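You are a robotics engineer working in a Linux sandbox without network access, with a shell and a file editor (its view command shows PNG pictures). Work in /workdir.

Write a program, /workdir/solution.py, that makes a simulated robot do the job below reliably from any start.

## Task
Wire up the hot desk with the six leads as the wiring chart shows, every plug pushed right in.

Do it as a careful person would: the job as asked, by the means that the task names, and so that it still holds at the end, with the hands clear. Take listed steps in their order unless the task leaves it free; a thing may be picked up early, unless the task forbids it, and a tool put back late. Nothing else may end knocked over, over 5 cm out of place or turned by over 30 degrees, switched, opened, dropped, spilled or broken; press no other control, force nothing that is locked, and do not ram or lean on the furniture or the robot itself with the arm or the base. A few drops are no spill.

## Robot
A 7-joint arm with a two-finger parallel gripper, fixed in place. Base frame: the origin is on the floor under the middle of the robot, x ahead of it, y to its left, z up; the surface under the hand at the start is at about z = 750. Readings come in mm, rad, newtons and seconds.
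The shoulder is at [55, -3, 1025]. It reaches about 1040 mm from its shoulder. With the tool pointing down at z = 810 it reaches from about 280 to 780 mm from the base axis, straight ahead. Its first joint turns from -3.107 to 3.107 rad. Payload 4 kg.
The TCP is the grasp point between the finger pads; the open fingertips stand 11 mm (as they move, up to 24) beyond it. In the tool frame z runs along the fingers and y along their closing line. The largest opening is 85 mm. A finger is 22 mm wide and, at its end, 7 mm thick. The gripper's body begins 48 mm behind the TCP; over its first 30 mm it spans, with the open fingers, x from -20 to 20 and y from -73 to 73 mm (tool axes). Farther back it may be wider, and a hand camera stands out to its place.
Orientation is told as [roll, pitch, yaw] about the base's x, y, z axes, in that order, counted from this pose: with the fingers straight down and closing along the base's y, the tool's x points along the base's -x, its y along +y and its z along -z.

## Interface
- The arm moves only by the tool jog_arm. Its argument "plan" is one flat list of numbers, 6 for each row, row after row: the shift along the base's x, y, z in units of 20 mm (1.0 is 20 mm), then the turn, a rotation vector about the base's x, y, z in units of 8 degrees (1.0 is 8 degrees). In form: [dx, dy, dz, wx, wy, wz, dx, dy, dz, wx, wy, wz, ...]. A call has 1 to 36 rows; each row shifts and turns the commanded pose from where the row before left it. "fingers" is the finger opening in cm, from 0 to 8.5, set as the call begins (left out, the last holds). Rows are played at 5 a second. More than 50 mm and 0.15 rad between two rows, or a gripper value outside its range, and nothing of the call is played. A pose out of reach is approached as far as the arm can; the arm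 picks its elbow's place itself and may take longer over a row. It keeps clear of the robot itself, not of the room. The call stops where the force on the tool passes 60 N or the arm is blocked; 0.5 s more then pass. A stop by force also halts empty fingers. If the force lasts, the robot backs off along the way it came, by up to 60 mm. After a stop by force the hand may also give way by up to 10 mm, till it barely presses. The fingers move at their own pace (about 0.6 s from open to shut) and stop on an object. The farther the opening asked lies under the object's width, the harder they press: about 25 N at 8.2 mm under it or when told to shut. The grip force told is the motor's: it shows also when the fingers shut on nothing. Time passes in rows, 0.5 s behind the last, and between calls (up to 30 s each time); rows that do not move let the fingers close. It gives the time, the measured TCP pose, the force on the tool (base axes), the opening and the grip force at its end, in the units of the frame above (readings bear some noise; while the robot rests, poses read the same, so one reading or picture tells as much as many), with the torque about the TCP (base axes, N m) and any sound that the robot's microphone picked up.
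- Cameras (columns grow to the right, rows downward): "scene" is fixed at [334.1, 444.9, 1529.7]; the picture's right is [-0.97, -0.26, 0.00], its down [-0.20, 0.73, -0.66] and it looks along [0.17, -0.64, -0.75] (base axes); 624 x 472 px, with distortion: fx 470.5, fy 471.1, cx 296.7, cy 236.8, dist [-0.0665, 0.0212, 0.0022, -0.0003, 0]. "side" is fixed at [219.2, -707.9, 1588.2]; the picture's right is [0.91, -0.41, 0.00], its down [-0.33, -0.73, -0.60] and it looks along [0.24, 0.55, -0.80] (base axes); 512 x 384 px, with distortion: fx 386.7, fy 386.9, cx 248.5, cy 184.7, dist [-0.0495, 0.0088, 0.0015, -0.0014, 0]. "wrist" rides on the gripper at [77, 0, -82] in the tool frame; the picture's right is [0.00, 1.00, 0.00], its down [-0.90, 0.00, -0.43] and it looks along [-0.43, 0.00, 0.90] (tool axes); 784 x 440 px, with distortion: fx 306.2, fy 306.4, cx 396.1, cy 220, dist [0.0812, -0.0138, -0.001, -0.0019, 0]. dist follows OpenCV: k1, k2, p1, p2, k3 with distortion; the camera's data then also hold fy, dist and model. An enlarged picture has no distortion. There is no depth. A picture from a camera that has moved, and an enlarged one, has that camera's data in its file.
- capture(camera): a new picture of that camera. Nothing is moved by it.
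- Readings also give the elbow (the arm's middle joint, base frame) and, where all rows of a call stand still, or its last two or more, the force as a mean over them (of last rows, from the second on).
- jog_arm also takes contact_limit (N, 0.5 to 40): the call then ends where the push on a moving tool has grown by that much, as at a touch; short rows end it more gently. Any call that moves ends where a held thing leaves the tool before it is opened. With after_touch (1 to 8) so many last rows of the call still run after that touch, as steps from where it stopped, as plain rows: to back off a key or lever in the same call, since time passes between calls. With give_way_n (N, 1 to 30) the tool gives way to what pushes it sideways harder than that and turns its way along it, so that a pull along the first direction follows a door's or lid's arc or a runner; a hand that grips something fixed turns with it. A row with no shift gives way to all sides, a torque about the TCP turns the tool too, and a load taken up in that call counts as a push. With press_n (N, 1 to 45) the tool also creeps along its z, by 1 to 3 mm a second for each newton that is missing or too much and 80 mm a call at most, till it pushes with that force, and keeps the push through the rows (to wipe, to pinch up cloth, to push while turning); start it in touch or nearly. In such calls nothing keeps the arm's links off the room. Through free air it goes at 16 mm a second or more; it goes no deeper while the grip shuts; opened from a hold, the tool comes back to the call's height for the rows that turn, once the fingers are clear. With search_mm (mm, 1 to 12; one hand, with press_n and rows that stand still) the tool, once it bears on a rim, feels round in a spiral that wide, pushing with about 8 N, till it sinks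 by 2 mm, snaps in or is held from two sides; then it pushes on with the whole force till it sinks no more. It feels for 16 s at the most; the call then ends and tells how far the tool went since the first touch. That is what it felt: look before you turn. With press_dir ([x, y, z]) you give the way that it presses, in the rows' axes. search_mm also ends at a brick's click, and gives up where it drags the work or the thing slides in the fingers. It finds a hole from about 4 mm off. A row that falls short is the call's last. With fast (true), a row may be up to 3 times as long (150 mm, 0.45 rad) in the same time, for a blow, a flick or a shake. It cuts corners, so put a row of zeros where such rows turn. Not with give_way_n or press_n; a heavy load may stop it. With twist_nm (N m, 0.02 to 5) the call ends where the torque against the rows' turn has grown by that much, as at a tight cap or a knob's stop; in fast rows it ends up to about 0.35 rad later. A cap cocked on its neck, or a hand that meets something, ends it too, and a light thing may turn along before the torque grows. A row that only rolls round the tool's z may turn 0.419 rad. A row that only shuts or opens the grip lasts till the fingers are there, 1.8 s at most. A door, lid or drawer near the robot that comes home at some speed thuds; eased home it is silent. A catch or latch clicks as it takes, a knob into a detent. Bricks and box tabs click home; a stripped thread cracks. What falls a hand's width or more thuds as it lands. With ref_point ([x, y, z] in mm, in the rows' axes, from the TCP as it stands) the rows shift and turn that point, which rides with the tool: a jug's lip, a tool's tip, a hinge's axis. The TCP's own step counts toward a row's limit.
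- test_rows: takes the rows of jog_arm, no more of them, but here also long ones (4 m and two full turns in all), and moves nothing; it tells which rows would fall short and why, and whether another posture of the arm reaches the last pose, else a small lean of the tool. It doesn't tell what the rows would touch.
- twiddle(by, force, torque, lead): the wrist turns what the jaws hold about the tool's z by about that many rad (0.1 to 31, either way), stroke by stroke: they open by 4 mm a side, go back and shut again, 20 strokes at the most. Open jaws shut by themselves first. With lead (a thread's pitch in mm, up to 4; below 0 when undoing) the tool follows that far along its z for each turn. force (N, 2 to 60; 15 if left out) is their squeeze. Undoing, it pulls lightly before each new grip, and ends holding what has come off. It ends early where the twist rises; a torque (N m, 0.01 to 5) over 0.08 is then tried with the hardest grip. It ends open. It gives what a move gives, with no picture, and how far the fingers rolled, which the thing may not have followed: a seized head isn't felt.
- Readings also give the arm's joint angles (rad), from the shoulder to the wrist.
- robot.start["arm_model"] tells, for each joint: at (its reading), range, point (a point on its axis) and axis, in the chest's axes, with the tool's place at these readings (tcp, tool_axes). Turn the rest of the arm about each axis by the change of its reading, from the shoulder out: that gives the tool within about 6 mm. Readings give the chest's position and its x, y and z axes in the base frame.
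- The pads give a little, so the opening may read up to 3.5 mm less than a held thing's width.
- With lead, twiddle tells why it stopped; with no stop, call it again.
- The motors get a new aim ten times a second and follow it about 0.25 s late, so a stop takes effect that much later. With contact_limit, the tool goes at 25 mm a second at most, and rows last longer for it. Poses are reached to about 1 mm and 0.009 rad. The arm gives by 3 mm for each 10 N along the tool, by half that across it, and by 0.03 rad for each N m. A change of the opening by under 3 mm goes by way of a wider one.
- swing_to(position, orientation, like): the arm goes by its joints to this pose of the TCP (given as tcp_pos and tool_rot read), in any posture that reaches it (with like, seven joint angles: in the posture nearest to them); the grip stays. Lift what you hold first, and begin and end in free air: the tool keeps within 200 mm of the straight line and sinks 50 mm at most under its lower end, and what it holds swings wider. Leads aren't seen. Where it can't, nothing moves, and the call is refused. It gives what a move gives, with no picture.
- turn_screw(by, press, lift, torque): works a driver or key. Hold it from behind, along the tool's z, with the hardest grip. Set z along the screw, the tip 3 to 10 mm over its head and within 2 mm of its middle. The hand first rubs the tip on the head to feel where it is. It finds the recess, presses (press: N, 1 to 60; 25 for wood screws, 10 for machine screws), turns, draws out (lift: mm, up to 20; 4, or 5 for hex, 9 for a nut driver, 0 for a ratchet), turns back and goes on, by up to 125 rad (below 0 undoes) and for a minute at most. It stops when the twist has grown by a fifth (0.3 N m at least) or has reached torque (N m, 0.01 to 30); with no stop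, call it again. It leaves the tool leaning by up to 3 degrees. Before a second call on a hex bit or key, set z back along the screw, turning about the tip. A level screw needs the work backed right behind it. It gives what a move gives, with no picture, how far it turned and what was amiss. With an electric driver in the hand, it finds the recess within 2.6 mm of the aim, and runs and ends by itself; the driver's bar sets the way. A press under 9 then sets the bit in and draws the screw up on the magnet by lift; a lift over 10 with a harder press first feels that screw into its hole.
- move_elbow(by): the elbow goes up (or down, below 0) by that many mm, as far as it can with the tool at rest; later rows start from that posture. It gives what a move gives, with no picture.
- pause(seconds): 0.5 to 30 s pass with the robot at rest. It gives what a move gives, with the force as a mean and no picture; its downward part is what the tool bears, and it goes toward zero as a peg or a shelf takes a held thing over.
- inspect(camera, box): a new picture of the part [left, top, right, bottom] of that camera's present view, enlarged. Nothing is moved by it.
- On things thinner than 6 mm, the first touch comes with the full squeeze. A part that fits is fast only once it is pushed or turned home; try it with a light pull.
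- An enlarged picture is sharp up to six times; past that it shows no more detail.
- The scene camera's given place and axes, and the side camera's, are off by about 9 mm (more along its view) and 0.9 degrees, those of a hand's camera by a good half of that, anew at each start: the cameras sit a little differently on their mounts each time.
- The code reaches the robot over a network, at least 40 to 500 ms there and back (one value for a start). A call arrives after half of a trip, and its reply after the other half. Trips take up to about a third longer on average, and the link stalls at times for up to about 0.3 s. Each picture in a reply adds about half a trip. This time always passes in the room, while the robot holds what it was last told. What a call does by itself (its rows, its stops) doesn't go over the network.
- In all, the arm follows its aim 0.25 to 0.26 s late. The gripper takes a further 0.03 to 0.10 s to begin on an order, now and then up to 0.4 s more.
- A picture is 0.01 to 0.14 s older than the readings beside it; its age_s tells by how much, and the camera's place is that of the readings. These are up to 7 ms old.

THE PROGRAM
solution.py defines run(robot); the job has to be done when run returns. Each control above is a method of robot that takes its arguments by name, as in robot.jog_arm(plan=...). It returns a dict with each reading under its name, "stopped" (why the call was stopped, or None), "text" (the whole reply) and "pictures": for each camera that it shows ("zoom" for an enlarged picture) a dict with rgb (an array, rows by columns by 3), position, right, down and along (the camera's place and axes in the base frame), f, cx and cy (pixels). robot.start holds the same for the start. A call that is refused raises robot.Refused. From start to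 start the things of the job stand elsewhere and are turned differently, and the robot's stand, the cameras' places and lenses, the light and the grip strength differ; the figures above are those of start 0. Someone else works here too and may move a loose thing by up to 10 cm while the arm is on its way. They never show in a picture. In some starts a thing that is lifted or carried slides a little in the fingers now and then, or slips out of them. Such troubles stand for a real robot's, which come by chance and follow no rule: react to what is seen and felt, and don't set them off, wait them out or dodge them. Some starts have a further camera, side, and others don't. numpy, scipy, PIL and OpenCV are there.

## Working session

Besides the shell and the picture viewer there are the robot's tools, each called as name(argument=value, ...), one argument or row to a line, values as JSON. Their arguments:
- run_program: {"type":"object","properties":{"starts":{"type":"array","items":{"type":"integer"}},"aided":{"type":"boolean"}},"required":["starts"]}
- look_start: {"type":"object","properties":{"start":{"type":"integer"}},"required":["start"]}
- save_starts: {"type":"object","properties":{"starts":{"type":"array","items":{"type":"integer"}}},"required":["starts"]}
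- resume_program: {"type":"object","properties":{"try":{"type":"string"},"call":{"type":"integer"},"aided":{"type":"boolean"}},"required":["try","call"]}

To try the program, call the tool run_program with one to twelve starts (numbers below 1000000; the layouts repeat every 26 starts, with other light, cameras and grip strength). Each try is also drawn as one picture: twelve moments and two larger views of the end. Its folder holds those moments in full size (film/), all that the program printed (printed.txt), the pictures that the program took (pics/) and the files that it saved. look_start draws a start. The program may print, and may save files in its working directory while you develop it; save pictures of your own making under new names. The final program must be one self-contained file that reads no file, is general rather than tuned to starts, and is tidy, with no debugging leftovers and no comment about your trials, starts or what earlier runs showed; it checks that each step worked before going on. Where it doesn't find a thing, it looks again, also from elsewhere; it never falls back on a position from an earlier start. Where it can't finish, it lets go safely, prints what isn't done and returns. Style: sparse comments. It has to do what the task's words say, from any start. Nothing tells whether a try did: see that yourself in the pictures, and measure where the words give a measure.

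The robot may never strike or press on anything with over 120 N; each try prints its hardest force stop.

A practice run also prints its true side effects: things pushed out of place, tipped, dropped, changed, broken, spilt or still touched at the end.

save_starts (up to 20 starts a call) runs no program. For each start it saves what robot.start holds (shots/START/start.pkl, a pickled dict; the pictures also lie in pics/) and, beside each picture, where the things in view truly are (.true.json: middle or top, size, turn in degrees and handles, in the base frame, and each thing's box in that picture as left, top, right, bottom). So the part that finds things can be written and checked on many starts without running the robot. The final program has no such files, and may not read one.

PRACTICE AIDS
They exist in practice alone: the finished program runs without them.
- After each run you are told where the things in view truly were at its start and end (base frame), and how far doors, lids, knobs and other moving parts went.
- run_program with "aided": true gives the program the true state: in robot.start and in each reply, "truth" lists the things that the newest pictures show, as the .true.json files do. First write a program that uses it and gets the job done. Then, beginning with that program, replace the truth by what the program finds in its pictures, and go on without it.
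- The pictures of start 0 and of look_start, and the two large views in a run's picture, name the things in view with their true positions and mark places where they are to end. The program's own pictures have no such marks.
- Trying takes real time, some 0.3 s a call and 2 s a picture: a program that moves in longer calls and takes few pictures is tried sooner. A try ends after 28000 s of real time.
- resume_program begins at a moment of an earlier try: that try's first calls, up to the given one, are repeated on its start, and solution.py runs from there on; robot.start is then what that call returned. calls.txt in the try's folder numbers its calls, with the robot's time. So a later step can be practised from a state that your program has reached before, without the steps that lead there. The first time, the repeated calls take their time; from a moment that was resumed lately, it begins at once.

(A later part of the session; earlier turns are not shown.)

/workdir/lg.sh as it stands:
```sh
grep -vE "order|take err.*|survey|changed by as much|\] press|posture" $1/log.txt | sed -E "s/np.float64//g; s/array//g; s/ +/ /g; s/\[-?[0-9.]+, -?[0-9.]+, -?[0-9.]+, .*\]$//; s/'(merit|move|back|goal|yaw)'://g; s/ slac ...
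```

run_program(
  starts=[40,49,46,35,43,45,47,51,56,38,57,33],
)

```text
start 40: the program ran to its end; ended at 925 s after 441 calls; force stops 0; side effects: none; picture: runs/030_start40/film.png
truly, at the start (base frame, mm): black lead middle [404.0, 138.0, 752.0]; black plug middle [531.0, 139.0, 756.0], turned -105.0 degrees; black plug middle [517.0, 76.0, 756.0], turned -105.0 degrees; blue lead middle [435.0, -106.0, 755.0]; blue plug middle [530.0, -17.0, 756.0], turned -61.0 degrees; blue plug middle [560.0, -73.0, 756.0], turned -61.0 degrees; yellow lead middle [290.0, 219.0, 752.0]; yellow plug middle [419.0, 224.0, 756.0], turned -103.0 degrees; yellow plug middle [406.0, 161.0, 757.0], turned -102.0 degrees; white lead middle [366.0, -515.0, 752.0]; white plug middle [451.0, -419.0, 755.0], turned -56.0 degrees; white plug middle [487.0, -472.0, 755.0], turned -56.0 degrees; green lead middle [389.0, -106.0, 753.0]; green plug middle [515.0, -139.0, 756.0], turned -115.0 degrees; green plug middle [487.0, -190.0, 755.0], turned -113.0 degrees; red lead middle [340.0, -232.0, 753.0]
truly, at the end (base frame, mm): black lead middle [477.0, 41.0, 772.0]; black plug middle [593.0, 49.0, 792.0], turned -90.0 degrees; black plug middle [593.0, -25.0, 791.0], turned -90.0 degrees; blue lead middle [475.0, 182.0, 772.0]; blue plug middle [594.0, 270.0, 792.0], turned -90.0 degrees; blue plug middle [595.0, 101.0, 792.0], turned -90.0 degrees; yellow lead middle [496.0, 75.0, 776.0]; yellow plug middle [594.0, 210.0, 792.0], turned -90.0 degrees; yellow plug middle [594.0, -75.0, 792.0], turned -90.0 degrees; white lead middle [476.0, -203.0, 771.0]; white plug middle [593.0, -125.0, 792.0], turned -90.0 degrees; white plug middle [592.0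, -298.0, 792.0], turned -90.0 degrees; green lead middle [496.0, -239.0, 770.0]; green plug middle [595.0, -175.0, 792.0], turned -90.0 degrees; green plug middle [595.0, -378.0, 792.0], turned -90.0 degrees; red lead middle [486.0, -350.0, 772.0]
[441] wired 12 pulls 8 setbacks 3 out 0 real 1706 {'swing_to': 15.2, 'jog_arm': 1298.5, 'capture': 226.6} t None

start 49: the program ran to its end; ended at 744 s after 345 calls; force stops 0; side effects: none; picture: runs/030_start49/film.png
truly, at the start (base frame, mm): black lead middle [269.0, 426.0, 752.0]; black plug middle [368.0, 508.0, 756.0], turned -65.0 degrees; black plug middle [395.0, 450.0, 756.0], turned -65.0 degrees; blue lead middle [376.0, 152.0, 753.0]; blue plug middle [434.0, 268.0, 756.0], turned -41.0 degrees; blue plug middle [483.0, 226.0, 756.0], turned -41.0 degrees; yellow lead middle [145.0, 561.0, 753.0]; yellow plug middle [229.0, 660.0, 756.0], turned -54.0 degrees; yellow plug middle [266.0, 608.0, 756.0], turned -54.0 degrees; white lead middle [620.0, 75.0, 752.0]; white plug middle [720.0, 155.0, 755.0], turned -66.0 degrees; white plug middle [746.0, 96.0, 755.0], turned -66.0 degrees; green lead middle [491.0, 204.0, 754.0]; green plug middle [463.0, 335.0, 755.0], turned -13.0 degrees; green plug middle [526.0, 321.0, 755.0], turned -13.0 degrees; red lead middle [538.0, 149.0, 753.0]
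truly, at the end (base frame, mm): black lead middle [351.0, 387.0, 767.0]; black plug middle [419.0, 489.0, 792.0], turned -45.0 degrees; black plug middle [472.0, 437.0, 791.0], turned -45.0 degrees; blue lead middle [240.0, 502.0, 772.0]; blue plug middle [265.0, 647.0, 792.0], turned -45.0 degrees; blue plug middle [384.0, 527.0, 792.0], turned -45.0 degrees; yellow lead middle [336.0, 432.0, 774.0]; yellow plug middle [307.0, 604.0, 792.0], turned -45.0 degrees; yellow plug middle [509.0, 403.0, 792.0], turned -45.0 degrees; white lead middle [571.0, 206.0, 778.0]; white plug middle [543.0, 366.0, 792.0], turned -45.0 degrees; white plug middle [665.0, 244.0, 791.0], turned -45.0 degrees; green lead middle [589.0, 169.0, 768.0]; green plug middle [580.0, 332.0, 792.0], turned -45.0 degrees; green plug middle [723.0, 189.0, 792.0], turned -44.0 degrees; red lead middle [622.0, 137.0, 772.0]
[345] wired 12 pulls 2 setbacks 0 out 0 real 1371 {'swing_to': 11.5, 'jog_arm': 1027.0, 'capture': 185.8} t None

start 46: the program ran to its end; ended at 677 s after 283 calls; force stops 0; side effects: none; picture: runs/030_start46/film.png
truly, at the start (base frame, mm): black lead middle [347.0, 365.0, 752.0]; black plug middle [428.0, 458.0, 756.0], turned -48.0 degrees; black plug middle [470.0, 410.0, 756.0], turned -48.0 degrees; blue lead middle [346.0, 245.0, 754.0]; blue plug middle [414.0, 356.0, 756.0], turned -45.0 degrees; blue plug middle [458.0, 309.0, 757.0], turned -47.0 degrees; yellow lead middle [140.0, 503.0, 753.0]; yellow plug middle [206.0, 615.0, 756.0], turned -45.0 degrees; yellow plug middle [251.0, 570.0, 756.0], turned -45.0 degrees; white lead middle [567.0, -4.0, 752.0]; white plug middle [635.0, 106.0, 755.0], turned -46.0 degrees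; white plug middle [679.0, 59.0, 755.0], turned -46.0 degrees; green lead middle [413.0, 237.0, 752.0]; green plug middle [525.0, 305.0, 755.0], turned -73.0 degrees; green plug middle [544.0, 244.0, 755.0], turned -73.0 degrees; red lead middle [568.0, 99.0, 753.0]
truly, at the end (base frame, mm): black lead middle [344.0, 399.0, 769.0]; black plug middle [420.0, 489.0, 792.0], turned -45.0 degrees; black plug middle [472.0, 437.0, 792.0], turned -45.0 degrees; blue lead middle [240.0, 503.0, 773.0]; blue plug middle [264.0, 647.0, 792.0], turned -45.0 degrees; blue plug middle [384.0, 527.0, 793.0], turned -45.0 degrees; yellow lead middle [336.0, 432.0, 775.0]; yellow plug middle [307.0, 604.0, 792.0], turned -45.0 degrees; yellow plug middle [509.0, 403.0, 792.0], turned -45.0 degrees; white lead middle [554.0, 207.0, 772.0]; white plug middle [543.0, 366.0, 792.0], turned -45.0 degrees; white plug middle [665.0, 244.0, 792.0], turned -45.0 degrees; green lead middle [562.0, 189.0, 768.0]; green plug middle [580.0, 332.0, 792.0], turned -45.0 degrees; green plug middle [723.0, 189.0, 792.0], turned -45.0 degrees; red lead middle [621.0, 159.0, 773.0]
[283] wired 12 pulls 0 setbacks 0 out 0 real 1157 {'swing_to': 12.6, 'jog_arm': 870.7, 'capture': 156.9} t None

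start 35: the program ran to its end; ended at 689 s after 316 calls; force stops 0; side effects: none; picture: runs/030_start35/film.png
truly, at the start (base frame, mm): black lead middle [307.0, 32.0, 753.0]; black plug middle [432.0, 59.0, 756.0], turned -88.0 degrees; black plug middle [426.0, 41.0, 756.0], turned -69.0 degrees; blue lead middle [343.0, -25.0, 754.0]; blue plug middle [470.0, -46.0, 756.0], turned -113.0 degrees; blue plug middle [446.0, -104.0, 756.0], turned -113.0 degrees; yellow lead middle [223.0, 141.0, 751.0]; yellow plug middle [333.0, 210.0, 756.0], turned -72.0 degrees; yellow plug middle [353.0, 149.0, 756.0], turned -72.0 degrees; white lead middle [251.0, -493.0, 752.0]; white plug middle [366.0, -453.0, 755.0], turned -87.0 degrees; white plug middle [381.0, -502.0, 755.0], turned -84.0 degrees; green lead middle [333.0, -299.0, 752.0]; green plug middle [416.0, -197.0, 755.0], turned -53.0 degrees; green plug middle [454.0, -249.0, 755.0], turned -53.0 degrees; red lead middle [301.0, -398.0, 754.0]
truly, at the end (base frame, mm): black lead middle [431.0, 0.0, 771.0]; black plug middle [543.0, -1.0, 792.0], turned -91.0 degrees; black plug middle [543.0, -75.0, 792.0], turned -90.0 degrees; blue lead middle [426.0, 123.0, 772.0]; blue plug middle [544.0, 220.0, 792.0], turned -89.0 degrees; blue plug middle [545.0, 51.0, 792.0], turned -90.0 degrees; yellow lead middle [443.0, 18.0, 777.0]; yellow plug middle [544.0, 160.0, 792.0], turned -90.0 degrees; yellow plug middle [545.0, -125.0, 792.0], turned -90.0 degrees; white lead middle [425.0, -261.0, 772.0]; white plug middle [543.0, -175.0, 792.0], turned -90.0 degrees; white plug middle [542.0, -348.0, 792.0], turned -90.0 degrees; green lead middle [429.0, -328.0, 770.0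]; green plug middle [545.0, -225.0, 792.0], turned -90.0 degrees; green plug middle [545.0, -428.0, 792.0], turned -90.0 degrees; red lead middle [436.0, -400.0, 772.0]
[316] wired 12 pulls 2 setbacks 0 out 0 real 1252 {'swing_to': 15.6, 'jog_arm': 948.7, 'capture': 155.8} t None

start 43: the program ran to its end; ended at 830 s after 370 calls; force stops 0; side effects: none; picture: runs/030_start43/film.png
truly, at the start (base frame, mm): black lead middle [295.0, -117.0, 752.0]; black plug middle [390.0, -203.0, 756.0], turned -146.0 degrees; black plug middle [337.0, -238.0, 756.0], turned -146.0 degrees; blue lead middle [215.0, -272.0, 753.0]; blue plug middle [339.0, -309.0, 756.0], turned -121.0 degrees; blue plug middle [306.0, -364.0, 756.0], turned -121.0 degrees; yellow lead middle [358.0, -154.0, 754.0]; yellow plug middle [467.0, -224.0, 756.0], turned -137.0 degrees; yellow plug middle [420.0, -268.0, 756.0], turned -137.0 degrees; white lead middle [-149.0, -544.0, 752.0]; white plug middle [-25.0, -579.0, 755.0], turned -120.0 degrees; white plug middle [-57.0, -634.0, 755.0], turned -120.0 degrees; green lead middle [130.0, -400.0, 752.0]; green plug middle [261.0, -404.0, 755.0], turned -106.0 degrees; green plug middle [243.0, -466.0, 755.0], turned -106.0 degrees; red lead middle [76.0, -473.0, 754.0]
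truly, at the end (base frame, mm): black lead middle [332.0, -288.0, 773.0]; black plug middle [419.0, -349.0, 792.0], turned -135.0 degrees; black plug middle [366.0, -401.0, 792.0], turned -135.0 degrees; blue lead middle [418.0, -196.0, 771.0]; blue plug middle [576.0, -194.0, 792.0], turned -135.0 degrees; blue plug middle [456.0, -313.0, 792.0], turned -135.0 degrees; yellow lead middle [366.0, -262.0, 778.0]; yellow plug middle [534.0, -236.0, 792.0], turned -135.0 degrees; yellow plug middle [332.0, -438.0, 792.0], turned -135.0 degrees; white lead middle [152.0, -450.0, 772.0]; white plug middle [295.0, -472.0, 792.0], turned -135.0 degrees; white plug middle [173.0, -594.0, 792.0], turned -135.0 degrees; green lead middle [107.0, -500.0, 770.0]; green plug middle [262.0, -509.0, 792.0], turned -135.0 degrees; green plug middle [118.0, -653.0, 792.0], turned -135.0 degrees; red lead middle [61.0, -556.0, 773.0]
[370] wired 12 pulls 3 setbacks 1 out 0 real 1490 {'swing_to': 12.4, 'jog_arm': 1139.7, 'capture': 178.5} t None

start 45: the program ran to its end; ended at 744 s after 347 calls; force stops 0; side effects: none; picture: runs/030_start45/film.png
truly, at the start (base frame, mm): black lead middle [228.0, 263.0, 752.0]; black plug middle [335.0, 335.0, 756.0], turned -70.0 degrees; black plug middle [356.0, 275.0, 756.0], turned -70.0 degrees; blue lead middle [357.0, 213.0, 753.0]; blue plug middle [436.0, 316.0, 756.0], turned -52.0 degrees; blue plug middle [476.0, 266.0, 756.0], turned -52.0 degrees; yellow lead middle [120.0, 421.0, 753.0]; yellow plug middle [223.0, 501.0, 756.0], turned -67.0 degrees; yellow plug middle [248.0, 442.0, 756.0], turned -67.0 degrees; white lead middle [660.0, -19.0, 752.0]; white plug middle [753.0, 70.0, 755.0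], turned -59.0 degrees; white plug middle [784.0, 14.0, 755.0], turned -61.0 degrees; green lead middle [524.0, 176.0, 752.0]; green plug middle [628.0, 255.0, 755.0], turned -67.0 degrees; green plug middle [654.0, 196.0, 755.0], turned -67.0 degrees; red lead middle [578.0, -11.0, 754.0]
truly, at the end (base frame, mm): black lead middle [410.0, 350.0, 771.0]; black plug middle [490.0, 419.0, 792.0], turned -45.0 degrees; black plug middle [543.0, 366.0, 791.0], turned -45.0 degrees; blue lead middle [313.0, 430.0, 772.0]; blue plug middle [335.0, 576.0, 792.0], turned -45.0 degrees; blue plug middle [455.0, 457.0, 792.0], turned -45.0 degrees; yellow lead middle [405.0, 362.0, 775.0]; yellow plug middle [378.0, 534.0, 792.0], turned -45.0 degrees; yellow plug middle [579.0, 332.0, 792.0], turned -46.0 degrees; white lead middle [597.0, 148.0, 770.0]; white plug middle [613.0, 295.0, 792.0], turned -45.0 degrees; white plug middle [736.0, 173.0, 792.0], turned -45.0 degrees; green lead middle [640.0, 107.0, 772.0]; green plug middle [650.0, 262.0, 792.0], turned -45.0 degrees; green plug middle [794.0, 118.0, 792.0], turned -44.0 degrees; red lead middle [698.0, 60.0, 771.0]
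[347] wired 12 pulls 4 setbacks 0 out 0 real 1302 {'swing_to': 13.4, 'jog_arm': 983.3, 'capture': 174.9} t None

start 47: the program ran to its end; ended at 924 s after 451 calls; force stops 0; side effects: none; picture: runs/030_start47/film.png
truly, at the start (base frame, mm): black lead middle [351.0, 130.0, 752.0]; black plug middle [480.0, 129.0, 756.0], turned -105.0 degrees; black plug middle [463.0, 67.0, 756.0], turned -105.0 degrees; blue lead middle [293.0, -49.0, 753.0]; blue plug middle [419.0, -17.0, 756.0], turned -90.0 degrees; blue plug middle [419.0, -81.0, 756.0], turned -90.0 degrees; yellow lead middle [346.0, 245.0, 753.0]; yellow plug middle [463.0, 300.0, 756.0], turned -79.0 degrees; yellow plug middle [475.0, 237.0, 756.0], turned -79.0 degrees; white lead middle [311.0, -374.0, 752.0]; white plug middle [424.0, -418.0, 755.0], turned -129.0 degrees; white plug middle [410.0, -455.0, 755.0], turned -117.0 degrees; green lead middle [343.0, -220.0, 752.0]; green plug middle [449.0, -143.0, 755.0], turned -68.0 degrees; green plug middle [473.0, -202.0, 755.0], turned -68.0 degrees; red lead middle [396.0, -312.0, 754.0]
truly, at the end (base frame, mm): black lead middle [421.0, 20.0, 769.0]; black plug middle [543.0, 49.0, 792.0], turned -90.0 degrees; black plug middle [543.0, -25.0, 792.0], turned -90.0 degrees; blue lead middle [425.0, 183.0, 771.0]; blue plug middle [545.0, 270.0, 792.0], turned -90.0 degrees; blue plug middle [545.0, 101.0, 792.0], turned -90.0 degrees; yellow lead middle [443.0, 68.0, 777.0]; yellow plug middle [545.0, 210.0, 792.0], turned -90.0 degrees; yellow plug middle [545.0, -75.0, 792.0], turned -90.0 degrees; white lead middle [456.0, -202.0, 784.0]; white plug middle [543.0, -125.0, 792.0], turned 90.0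 degrees; white plug middle [542.0, -298.0, 793.0], turned -90.0 degrees; green lead middle [429.0, -276.0, 771.0]; green plug middle [545.0, -175.0, 792.0], turned -90.0 degrees; green plug middle [545.0, -378.0, 792.0], turned -89.0 degrees; red lead middle [436.0, -350.0, 771.0]
[451] wired 12 pulls 3 setbacks 1 out 0 real 1642 {'swing_to': 11.6, 'jog_arm': 1207.5, 'capture': 269.2} t None

start 51: the program ran to its end; ended at 741 s after 356 calls; force stops 0; side effects: none; picture: runs/030_start51/film.png
truly, at the start (base frame, mm): black lead middle [331.0, 377.0, 754.0]; black plug middle [369.0, 498.0, 756.0], turned -33.0 degrees; black plug middle [422.0, 463.0, 756.0], turned -33.0 degrees; blue lead middle [348.0, 229.0, 753.0]; blue plug middle [359.0, 359.0, 756.0], turned -19.0 degrees; blue plug middle [419.0, 338.0, 756.0], turned -19.0 degrees; yellow lead middle [235.0, 451.0, 753.0]; yellow plug middle [244.0, 580.0, 756.0], turned -18.0 degrees; yellow plug middle [304.0, 560.0, 756.0], turned -18.0 degrees; white lead middle [617.0, 87.0, 752.0]; white plug middle [735.0, 139.0, 755.0], turned -82.0 degrees; white plug middle [743.0, 75.0, 755.0], turned -80.0 degrees; green lead middle [428.0, 252.0, 752.0]; green plug middle [491.0, 373.0, 755.0], turned -67.0 degrees; green plug middle [516.0, 314.0, 755.0], turned -67.0 degrees; red lead middle [560.0, 100.0, 754.0]
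truly, at the end (base frame, mm): black lead middle [358.0, 435.0, 779.0]; black plug middle [420.0, 489.0, 792.0], turned -45.0 degrees; black plug middle [472.0, 437.0, 792.0], turned -45.0 degrees; blue lead middle [241.0, 502.0, 772.0]; blue plug middle [264.0, 647.0, 792.0], turned -45.0 degrees; blue plug middle [384.0, 527.0, 792.0], turned -45.0 degrees; yellow lead middle [337.0, 435.0, 775.0]; yellow plug middle [307.0, 604.0, 792.0], turned -45.0 degrees; yellow plug middle [508.0, 403.0, 792.0], turned -45.0 degrees; white lead middle [527.0, 218.0, 770.0]; white plug middle [543.0, 366.0, 792.0], turned -45.0 degrees; white plug middle [665.0, 244.0, 792.0], turned -45.0 degrees; green lead middle [580.0, 171.0, 770.0]; green plug middle [580.0, 332.0, 792.0], turned -45.0 degrees; green plug middle [723.0, 189.0, 792.0], turned -45.0 degrees; red lead middle [627.0, 132.0, 772.0]
[356] wired 12 pulls 3 setbacks 1 out 0 real 1374 {'swing_to': 19.7, 'jog_arm': 1055.9, 'capture': 167.3} t None

start 56: the program ran to its end; ended at 952 s after 414 calls; force stops 0; side effects: none; picture: runs/030_start56/film.png
truly, at the start (base frame, mm): black lead middle [223.0, 470.0, 753.0]; black plug middle [317.0, 555.0, 756.0], turned -67.0 degrees; black plug middle [343.0, 496.0, 756.0], turned -67.0 degrees; blue lead middle [284.0, 288.0, 753.0]; blue plug middle [389.0, 363.0, 756.0], turned -69.0 degrees; blue plug middle [413.0, 304.0, 756.0], turned -69.0 degrees; yellow lead middle [156.0, 342.0, 753.0]; yellow plug middle [145.0, 472.0, 756.0], turned -9.0 degrees; yellow plug middle [208.0, 461.0, 756.0], turned -9.0 degrees; white lead middle [589.0, 4.0, 752.0]; white plug middle [649.0, 118.0, 755.0], turned -42.0 degrees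; white plug middle [696.0, 75.0, 755.0], turned -42.0 degrees; green lead middle [415.0, 225.0, 752.0]; green plug middle [530.0, 288.0, 755.0], turned -75.0 degrees; green plug middle [546.0, 226.0, 755.0], turned -75.0 degrees; red lead middle [579.0, 120.0, 753.0]
truly, at the end (base frame, mm): black lead middle [345.0, 421.0, 772.0]; black plug middle [420.0, 489.0, 792.0], turned -45.0 degrees; black plug middle [472.0, 437.0, 792.0], turned -45.0 degrees; blue lead middle [243.0, 501.0, 770.0]; blue plug middle [265.0, 647.0, 792.0], turned -45.0 degrees; blue plug middle [384.0, 527.0, 792.0], turned -45.0 degrees; yellow lead middle [336.0, 432.0, 775.0]; yellow plug middle [307.0, 604.0, 792.0], turned -45.0 degrees; yellow plug middle [509.0, 403.0, 792.0], turned -45.0 degrees; white lead middle [520.0, 224.0, 770.0]; white plug middle [543.0, 366.0, 792.0], turned -45.0 degrees; white plug middle [665.0, 243.0, 792.0], turned -45.0 degrees; green lead middle [598.0, 165.0, 770.0]; green plug middle [580.0, 332.0, 792.0], turned -45.0 degrees; green plug middle [723.0, 189.0, 792.0], turned -44.0 degrees; red lead middle [623.0, 137.0, 773.0]
[414] wired 12 pulls 9 setbacks 0 out 0 real 1689 {'swing_to': 10.0, 'jog_arm': 1280.7, 'capture': 221.6} t None

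start 38: the program ran to its end; ended at 657 s after 297 calls; force stops 0; side effects: none; picture: runs/030_start38/film.png
truly, at the start (base frame, mm): black lead middle [312.0, 393.0, 756.0]; black plug middle [396.0, 488.0, 756.0], turned -56.0 degrees; black plug middle [432.0, 435.0, 756.0], turned -56.0 degrees; blue lead middle [368.0, 212.0, 753.0]; blue plug middle [450.0, 313.0, 756.0], turned -54.0 degrees; blue plug middle [488.0, 261.0, 756.0], turned -54.0 degrees; yellow lead middle [209.0, 290.0, 753.0]; yellow plug middle [206.0, 420.0, 756.0], turned -13.0 degrees; yellow plug middle [268.0, 405.0, 756.0], turned -13.0 degrees; white lead middle [655.0, -77.0, 752.0]; white plug middle [737.0, 22.0, 755.0], turned -54.0 degrees; white plug middle [774.0, -30.0, 755.0], turned -54.0 degrees; green lead middle [479.0, 149.0, 752.0]; green plug middle [565.0, 248.0, 755.0], turned -55.0 degrees; green plug middle [601.0, 196.0, 755.0], turned -55.0 degrees; red lead middle [577.0, 18.0, 753.0]
truly, at the end (base frame, mm): black lead middle [437.0, 358.0, 782.0]; black plug middle [491.0, 418.0, 792.0], turned -45.0 degrees; black plug middle [543.0, 366.0, 792.0], turned -46.0 degrees; blue lead middle [337.0, 422.0, 773.0]; blue plug middle [335.0, 576.0, 792.0], turned -45.0 degrees; blue plug middle [455.0, 456.0, 792.0], turned -45.0 degrees; yellow lead middle [401.0, 374.0, 773.0]; yellow plug middle [378.0, 534.0, 792.0], turned -45.0 degrees; yellow plug middle [580.0, 332.0, 792.0], turned -45.0 degrees; white lead middle [599.0, 146.0, 771.0]; white plug middle [614.0, 295.0, 792.0], turned -45.0 degrees; white plug middle [736.0, 173.0, 792.0], turned -45.0 degrees; green lead middle [638.0, 110.0, 771.0]; green plug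 middle [651.0, 262.0, 792.0], turned -45.0 degrees; green plug middle [794.0, 118.0, 792.0], turned -45.0 degrees; red lead middle [697.0, 61.0, 772.0]
[297] wired 12 pulls 1 setbacks 0 out 0 real 1192 {'swing_to': 10.0, 'jog_arm': 916.0, 'capture': 147.8} t None

start 57: the program ran to its end; ended at 785 s after 320 calls; force stops 0; side effects: none; picture: runs/030_start57/film.png
truly, at the start (base frame, mm): black lead middle [379.0, -219.0, 752.0]; black plug middle [505.0, -244.0, 756.0], turned -116.0 degrees; black plug middle [478.0, -302.0, 756.0], turned -116.0 degrees; blue lead middle [264.0, -354.0, 754.0]; blue plug middle [359.0, -409.0, 756.0], turned -113.0 degrees; blue plug middle [334.0, -469.0, 756.0], turned -113.0 degrees; yellow lead middle [497.0, -139.0, 753.0]; yellow plug middle [620.0, -179.0, 756.0], turned -123.0 degrees; yellow plug middle [586.0, -233.0, 756.0], turned -123.0 degrees; white lead middle [-117.0, -599.0, 752.0]; white plug middle [11.0, -609.0, 755.0], turned -109.0 degrees; white plug middle [-10.0, -669.0, 755.0], turned -109.0 degrees; green lead middle [178.0, -311.0, 752.0]; green plug middle [274.0, -398.0, 755.0], turned -148.0 degrees; green plug middle [225.0, -434.0, 755.0], turned -145.0 degrees; red lead middle [12.0, -422.0, 753.0]
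truly, at the end (base frame, mm): black lead middle [345.0, -321.0, 768.0]; black plug middle [454.0, -384.0, 792.0], turned -135.0 degrees; black plug middle [402.0, -436.0, 791.0], turned -136.0 degrees; blue lead middle [492.0, -194.0, 773.0]; blue plug middle [611.0, -229.0, 792.0], turned -135.0 degrees; blue plug middle [492.0, -349.0, 792.0], turned -135.0 degrees; yellow lead middle [396.0, -300.0, 776.0]; yellow plug middle [569.0, -272.0, 792.0], turned -135.0 degrees; yellow plug middle [368.0, -473.0, 792.0], turned -135.0 degrees; white lead middle [187.0, -485.0, 772.0]; white plug middle [331.0, -507.0, 792.0], turned -135.0 degrees; white plug middle [208.0, -630.0, 792.0], turned -135.0 degrees; green lead middle [142.0, -535.0, 770.0]; green plug middle [297.0, -544.0, 792.0], turned -135.0 degrees; green plug middle [153.0, -688.0, 792.0], turned -135.0 degrees; red lead middle [96.0, -591.0, 772.0]
[320] wired 12 pulls 1 setbacks 0 out 0 real 1293 {'swing_to': 14.4, 'jog_arm': 979.2, 'capture': 162.7} t None

start 33: the program ran to its end; ended at 830 s after 340 calls; force stops 0; side effects: none; picture: runs/030_start33/film.png
truly, at the start (base frame, mm): black lead middle [413.0, -9.0, 752.0]; black plug middle [519.0, 64.0, 756.0], turned -70.0 degrees; black plug middle [541.0, 4.0, 756.0], turned -70.0 degrees; blue lead middle [354.0, -136.0, 754.0]; blue plug middle [453.0, -44.0, 756.0], turned -58.0 degrees; blue plug middle [475.0, -107.0, 756.0], turned -59.0 degrees; yellow lead middle [427.0, 231.0, 753.0]; yellow plug middle [557.0, 241.0, 756.0], turned -100.0 degrees; yellow plug middle [546.0, 178.0, 756.0], turned -100.0 degrees; white lead middle [398.0, -515.0, 752.0]; white plug middle [513.0, -458.0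, 755.0], turned -78.0 degrees; white plug middle [527.0, -520.0, 755.0], turned -78.0 degrees; green lead middle [453.0, -300.0, 755.0]; green plug middle [554.0, -221.0, 755.0], turned -66.0 degrees; green plug middle [580.0, -279.0, 755.0], turned -66.0 degrees; red lead middle [298.0, -207.0, 754.0]
truly, at the end (base frame, mm): black lead middle [494.0, 14.0, 766.0]; black plug middle [593.0, -1.0, 793.0], turned -90.0 degrees; black plug middle [593.0, -75.0, 791.0], turned -90.0 degrees; blue lead middle [477.0, 124.0, 772.0]; blue plug middle [595.0, 220.0, 792.0], turned -90.0 degrees; blue plug middle [595.0, 51.0, 792.0], turned -90.0 degrees; yellow lead middle [493.0, 17.0, 777.0]; yellow plug middle [595.0, 160.0, 792.0], turned -90.0 degrees; yellow plug middle [594.0, -125.0, 792.0], turned -90.0 degrees; white lead middle [476.0, -264.0, 771.0]; white plug middle [592.0, -175.0, 792.0], turned -90.0 degrees; white plug middle [592.0, -348.0, 792.0], turned -90.0 degrees; green lead middle [479.0, -327.0, 770.0]; green plug middle [595.0, -225.0, 792.0], turned -89.0 degrees; green plug middle [595.0, -428.0, 792.0], turned -90.0 degrees; red lead middle [486.0, -399.0, 774.0]
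[340] wired 12 pulls 4 setbacks 0 out 0 real 1479 {'swing_to': 19.2, 'jog_arm': 1106.1, 'capture': 186.4} t None
```

```bash
cd /workdir && bash lg.sh runs/030_start47 170 | grep -v "hover err"; grep -E "\] press" runs/030_start47/log.txt | cut -c1-140
```

```text
[1] POSTURE 
[13] cal 0.82 [ 557.4 -124. 750. ] -0.03 [-1.3 -3.2 8.5] [ 0.4 -0.2 0.1] 15 shoulder [-496.7 118.4 274.6]
[21] PLUG black [-91.4 192.5] -14 DOCK POWER lean 15 op 21 
[28] push DOCK POWER [ 1.9 -1.2 0. ] [-8.2 -2.2 1. ] 'snap'
[37] PLUG black [-70.1 254.8] 24 OUTLET POWER lean 15 op 21 
[40] short: stopped in row 6: the force on the tool changed [-75.9 252.1 26. ] 
[46] push OUTLET POWER [ 1.2 0.2 -0.1] [-10.2 -2.3 3.7] 'snap'
[55] PLUG blue [-137.9 108.1] 0 PHONE NET lean 10 op 23 slack 3 aside [0. 0. 0.]
[58] short: stopped in row 10: the force on the tool changed [-142.9 108.3 25.4] 
[61] push PHONE NET [ 1.3 0. -0.5] [-8.9 -0.8 1.4] 'snap'
[70] PLUG blue [-99.4 166.8] -47 OUTLET DATA lean 10 op 23 aside [0. 0. 0.]
[78] push OUTLET DATA [ 1.4 -0.1 -0.3] [-10.9 -0.1 4.2] 'snap'
[87] PLUG yellow [-82.1 362.9] 12 DOCK LAN lean 15 op 23 aside [0. 0. 0.]
[94] push DOCK LAN [ 1.4 -0.2 -0.4] [-13.8 0.1 2.8] 'snap'
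[103] PLUG yellow [-96.5 304. ] 46 PHONE PC lean 15 op 23 
[111] short: stopped in row 13: the force on the tool changed [-27.8 335.1 64.3] 
[111] push PHONE PC [-7.9 0.1 0.9] [-1.4 -0.5 1.9] ''
[114] short: stopped in row 18: the force on the tool changed [-23.9 335.1 64.6] 
[114] push PHONE PC (0, 2.5) at [-4. 0.1 1.2] [-0.8 -0.8 -3.5] ''
[117] push PHONE PC again at [ 2.5 -0.1 3.4] [-12.3 -1.7 4.6] 'snap'
[126] PLUG red [ -32. -190.6] 14 MONITOR VIDEO lean 20 op 29 
[133] push MONITOR VIDEO [ 3.4 -0.2 -0.3] [-8.7 1.8 1.7] 'snap'
[142] PLUG red [ -53.2 -147.9] 38 DOCK VIDEO lean 15 op 29 
[148] push DOCK VIDEO [ 1.5 -0.3 -0.1] [-11.5 1.3 3.4] 'snap'
[157] PLUG green [-83.8 -76.9] 23 SPEAKER AUDIO lean 20 op 19 
[164] push SPEAKER AUDIO [ 2.4 -0.1 -0.5] [-9.5 2.2 -0.1] 'snap'
[173] PLUG green [-108.3 -19.2] 44 DOCK AUDIO lean 15 op 19 
[181] push DOCK AUDIO [ 0.7 0.2 -0.6] [-11.8 -0.3 1.2] 'snap'
[212] PULL white [-250.6 -279.4] 156 set() { 0.8,  ([ 10., -30., -60.]),  35.0,  ([-213.6, -290. ]),  99, 'lean': 0}
[218] dragged [-2.5 -3.3 5. ] 3.3 [ 0. -0.6 0.2]
[249] PLUG white [-191.7 -402.8] -58 READER USB lean 20 op 25 
[258] push READER USB [ 1.1 -0. 0.1] [-13. 1.7 2.2] 'snap'
[289] PULL white [-165.4 -184. ] -174 {'green', 'red'} { -2.4,  ([ 30., 40., 100.]),  35.0,  ([ -94.7, -174.6]),  -80, 'lean': 0}
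[292] short: stopped in row 7: the force on the tool changed [-130.4 -180.4 23.6] 
[324] PULL white [-160.4 -184. ] -174 {'green', 'red'} { -14.0,  ([ 40., 20., 100.]),  35.0,  ([ -80.2, -193.7]),  -82, 'lean': 0} slack 8
[330] dragged [-0.4 0.6 5.8] 2.3 [-0.3 -0.7 -0.5]
[339] PLUG white [-114.1 -306.9] -30 DOCK USB lean 10 op 25 slack 20 aside [ 8. 12. 0.]
[342] short: stopped in row 7: the force on the tool changed [-120.4 -302.5 34.7] 
[342] LANDED HIGH [-1.6 1.6 8.7]
[343] SETBACK
[351] PLUG white [-122.3 -327.6] -57 DOCK USB lean 10 op 22 slack 3 aside [0. 0. 0.]
[361] short: stopped in row 16: the force on the tool changed [-20.6 0.2 63.4] 
[361] push DOCK USB [0.1 0.1 0.2] [-0.6 -0.5 -0.2] 'snap'
[374] short: stopped in row 6: the force on the tool changed [-20.2 395. 62.4] 
[379] short: stopped in row 7: the force on the tool changed [-19.6 335.5 68. ] 
[384] short: stopped in row 7: the force on the tool changed [-20.6 226.3 59.4] 
[389] short: stopped in row 7: the force on the tool changed [-21.7 174.2 61.7] 
[394] short: stopped in row 7: the force on the tool changed [-22.1 100.2 62.3] 
[399] short: stopped in row 7: the force on the tool changed [-22.8 50.1 59. ] 
[404] short: stopped in row 7: the force on the tool changed [-23.4 -0. 61.5] 
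[409] short: stopped in row 7: the force on the tool changed [-23.4 -50. 59.9] 
[414] short: stopped in row 7: the force on the tool changed [ -23.1 -100.2 62.3] 
[419] LOOSE READER USB [ -22.3 -173.2 64.9] 15.8
[424] short: stopped in row 8: the force on the tool changed [ -22.3 -253.7 64.8] 
[429] short: stopped in row 8: the force on the tool changed [ -23.1 -350.3 64.2] 
[442] short: stopped in row 7: the force on the tool changed [ -25.1 -172.7 62.2] 
[451] wired 12 pulls 3 setbacks 1 out 0 real 1642 {'swing_to': 11.6, 'jog_arm': 1207.5, 'capture': 269.2} t None
[374] press PHONE NET [0.2 0.  0.2] [-0.8 -0.1 -0.1] 14.4 
[379] press PHONE PC [0.7 0.2 0.1] [ 0.5  0.7 -1.4] 14.4 
[384] press OUTLET DATA [ 0.6  0.1 -0.3] [ 0.6 -1.1  1. ] 14.4 
[389] press OUTLET POWER [0.1 0.2 0.1] [-1.1 -2.5  0. ] 11.7 
[394] press DOCK POWER [ 0.4  0.4 -0.1] [-0.3  1.2  0. ] 11.6 
[399] press DOCK LAN [ 0.1 -0.2  0.2] [-1.4  3.1 -0.3] 14.2 
[404] press DOCK USB [ 0.3 -0.2  0.2] [-1.2  1.4  1.8] 16.1 
[409] press DOCK AUDIO [-0.   0.1  0. ] [-0.7 -0.5 -0.1] 10.0 
[414] press DOCK VIDEO [ 0.3 -0.1  0.1] [-0.4 -0.4  2.5] 20.3 
[419] press READER USB [3.1 0.1 0.4] [-13.2   2.5   5.1] 15.8 
[424] press SPEAKER AUDIO [ 0.2 -0.3  0. ] [ 0.4  2.  -0.5] 10.2 
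[429] press MONITOR VIDEO [0.8 0.1 0.2] [0.2 0.4 0.2] 20.3 
[442] press READER USB [0.1 0.2 0.2] [-2.9 -1.2  0. ] 15.9 
```

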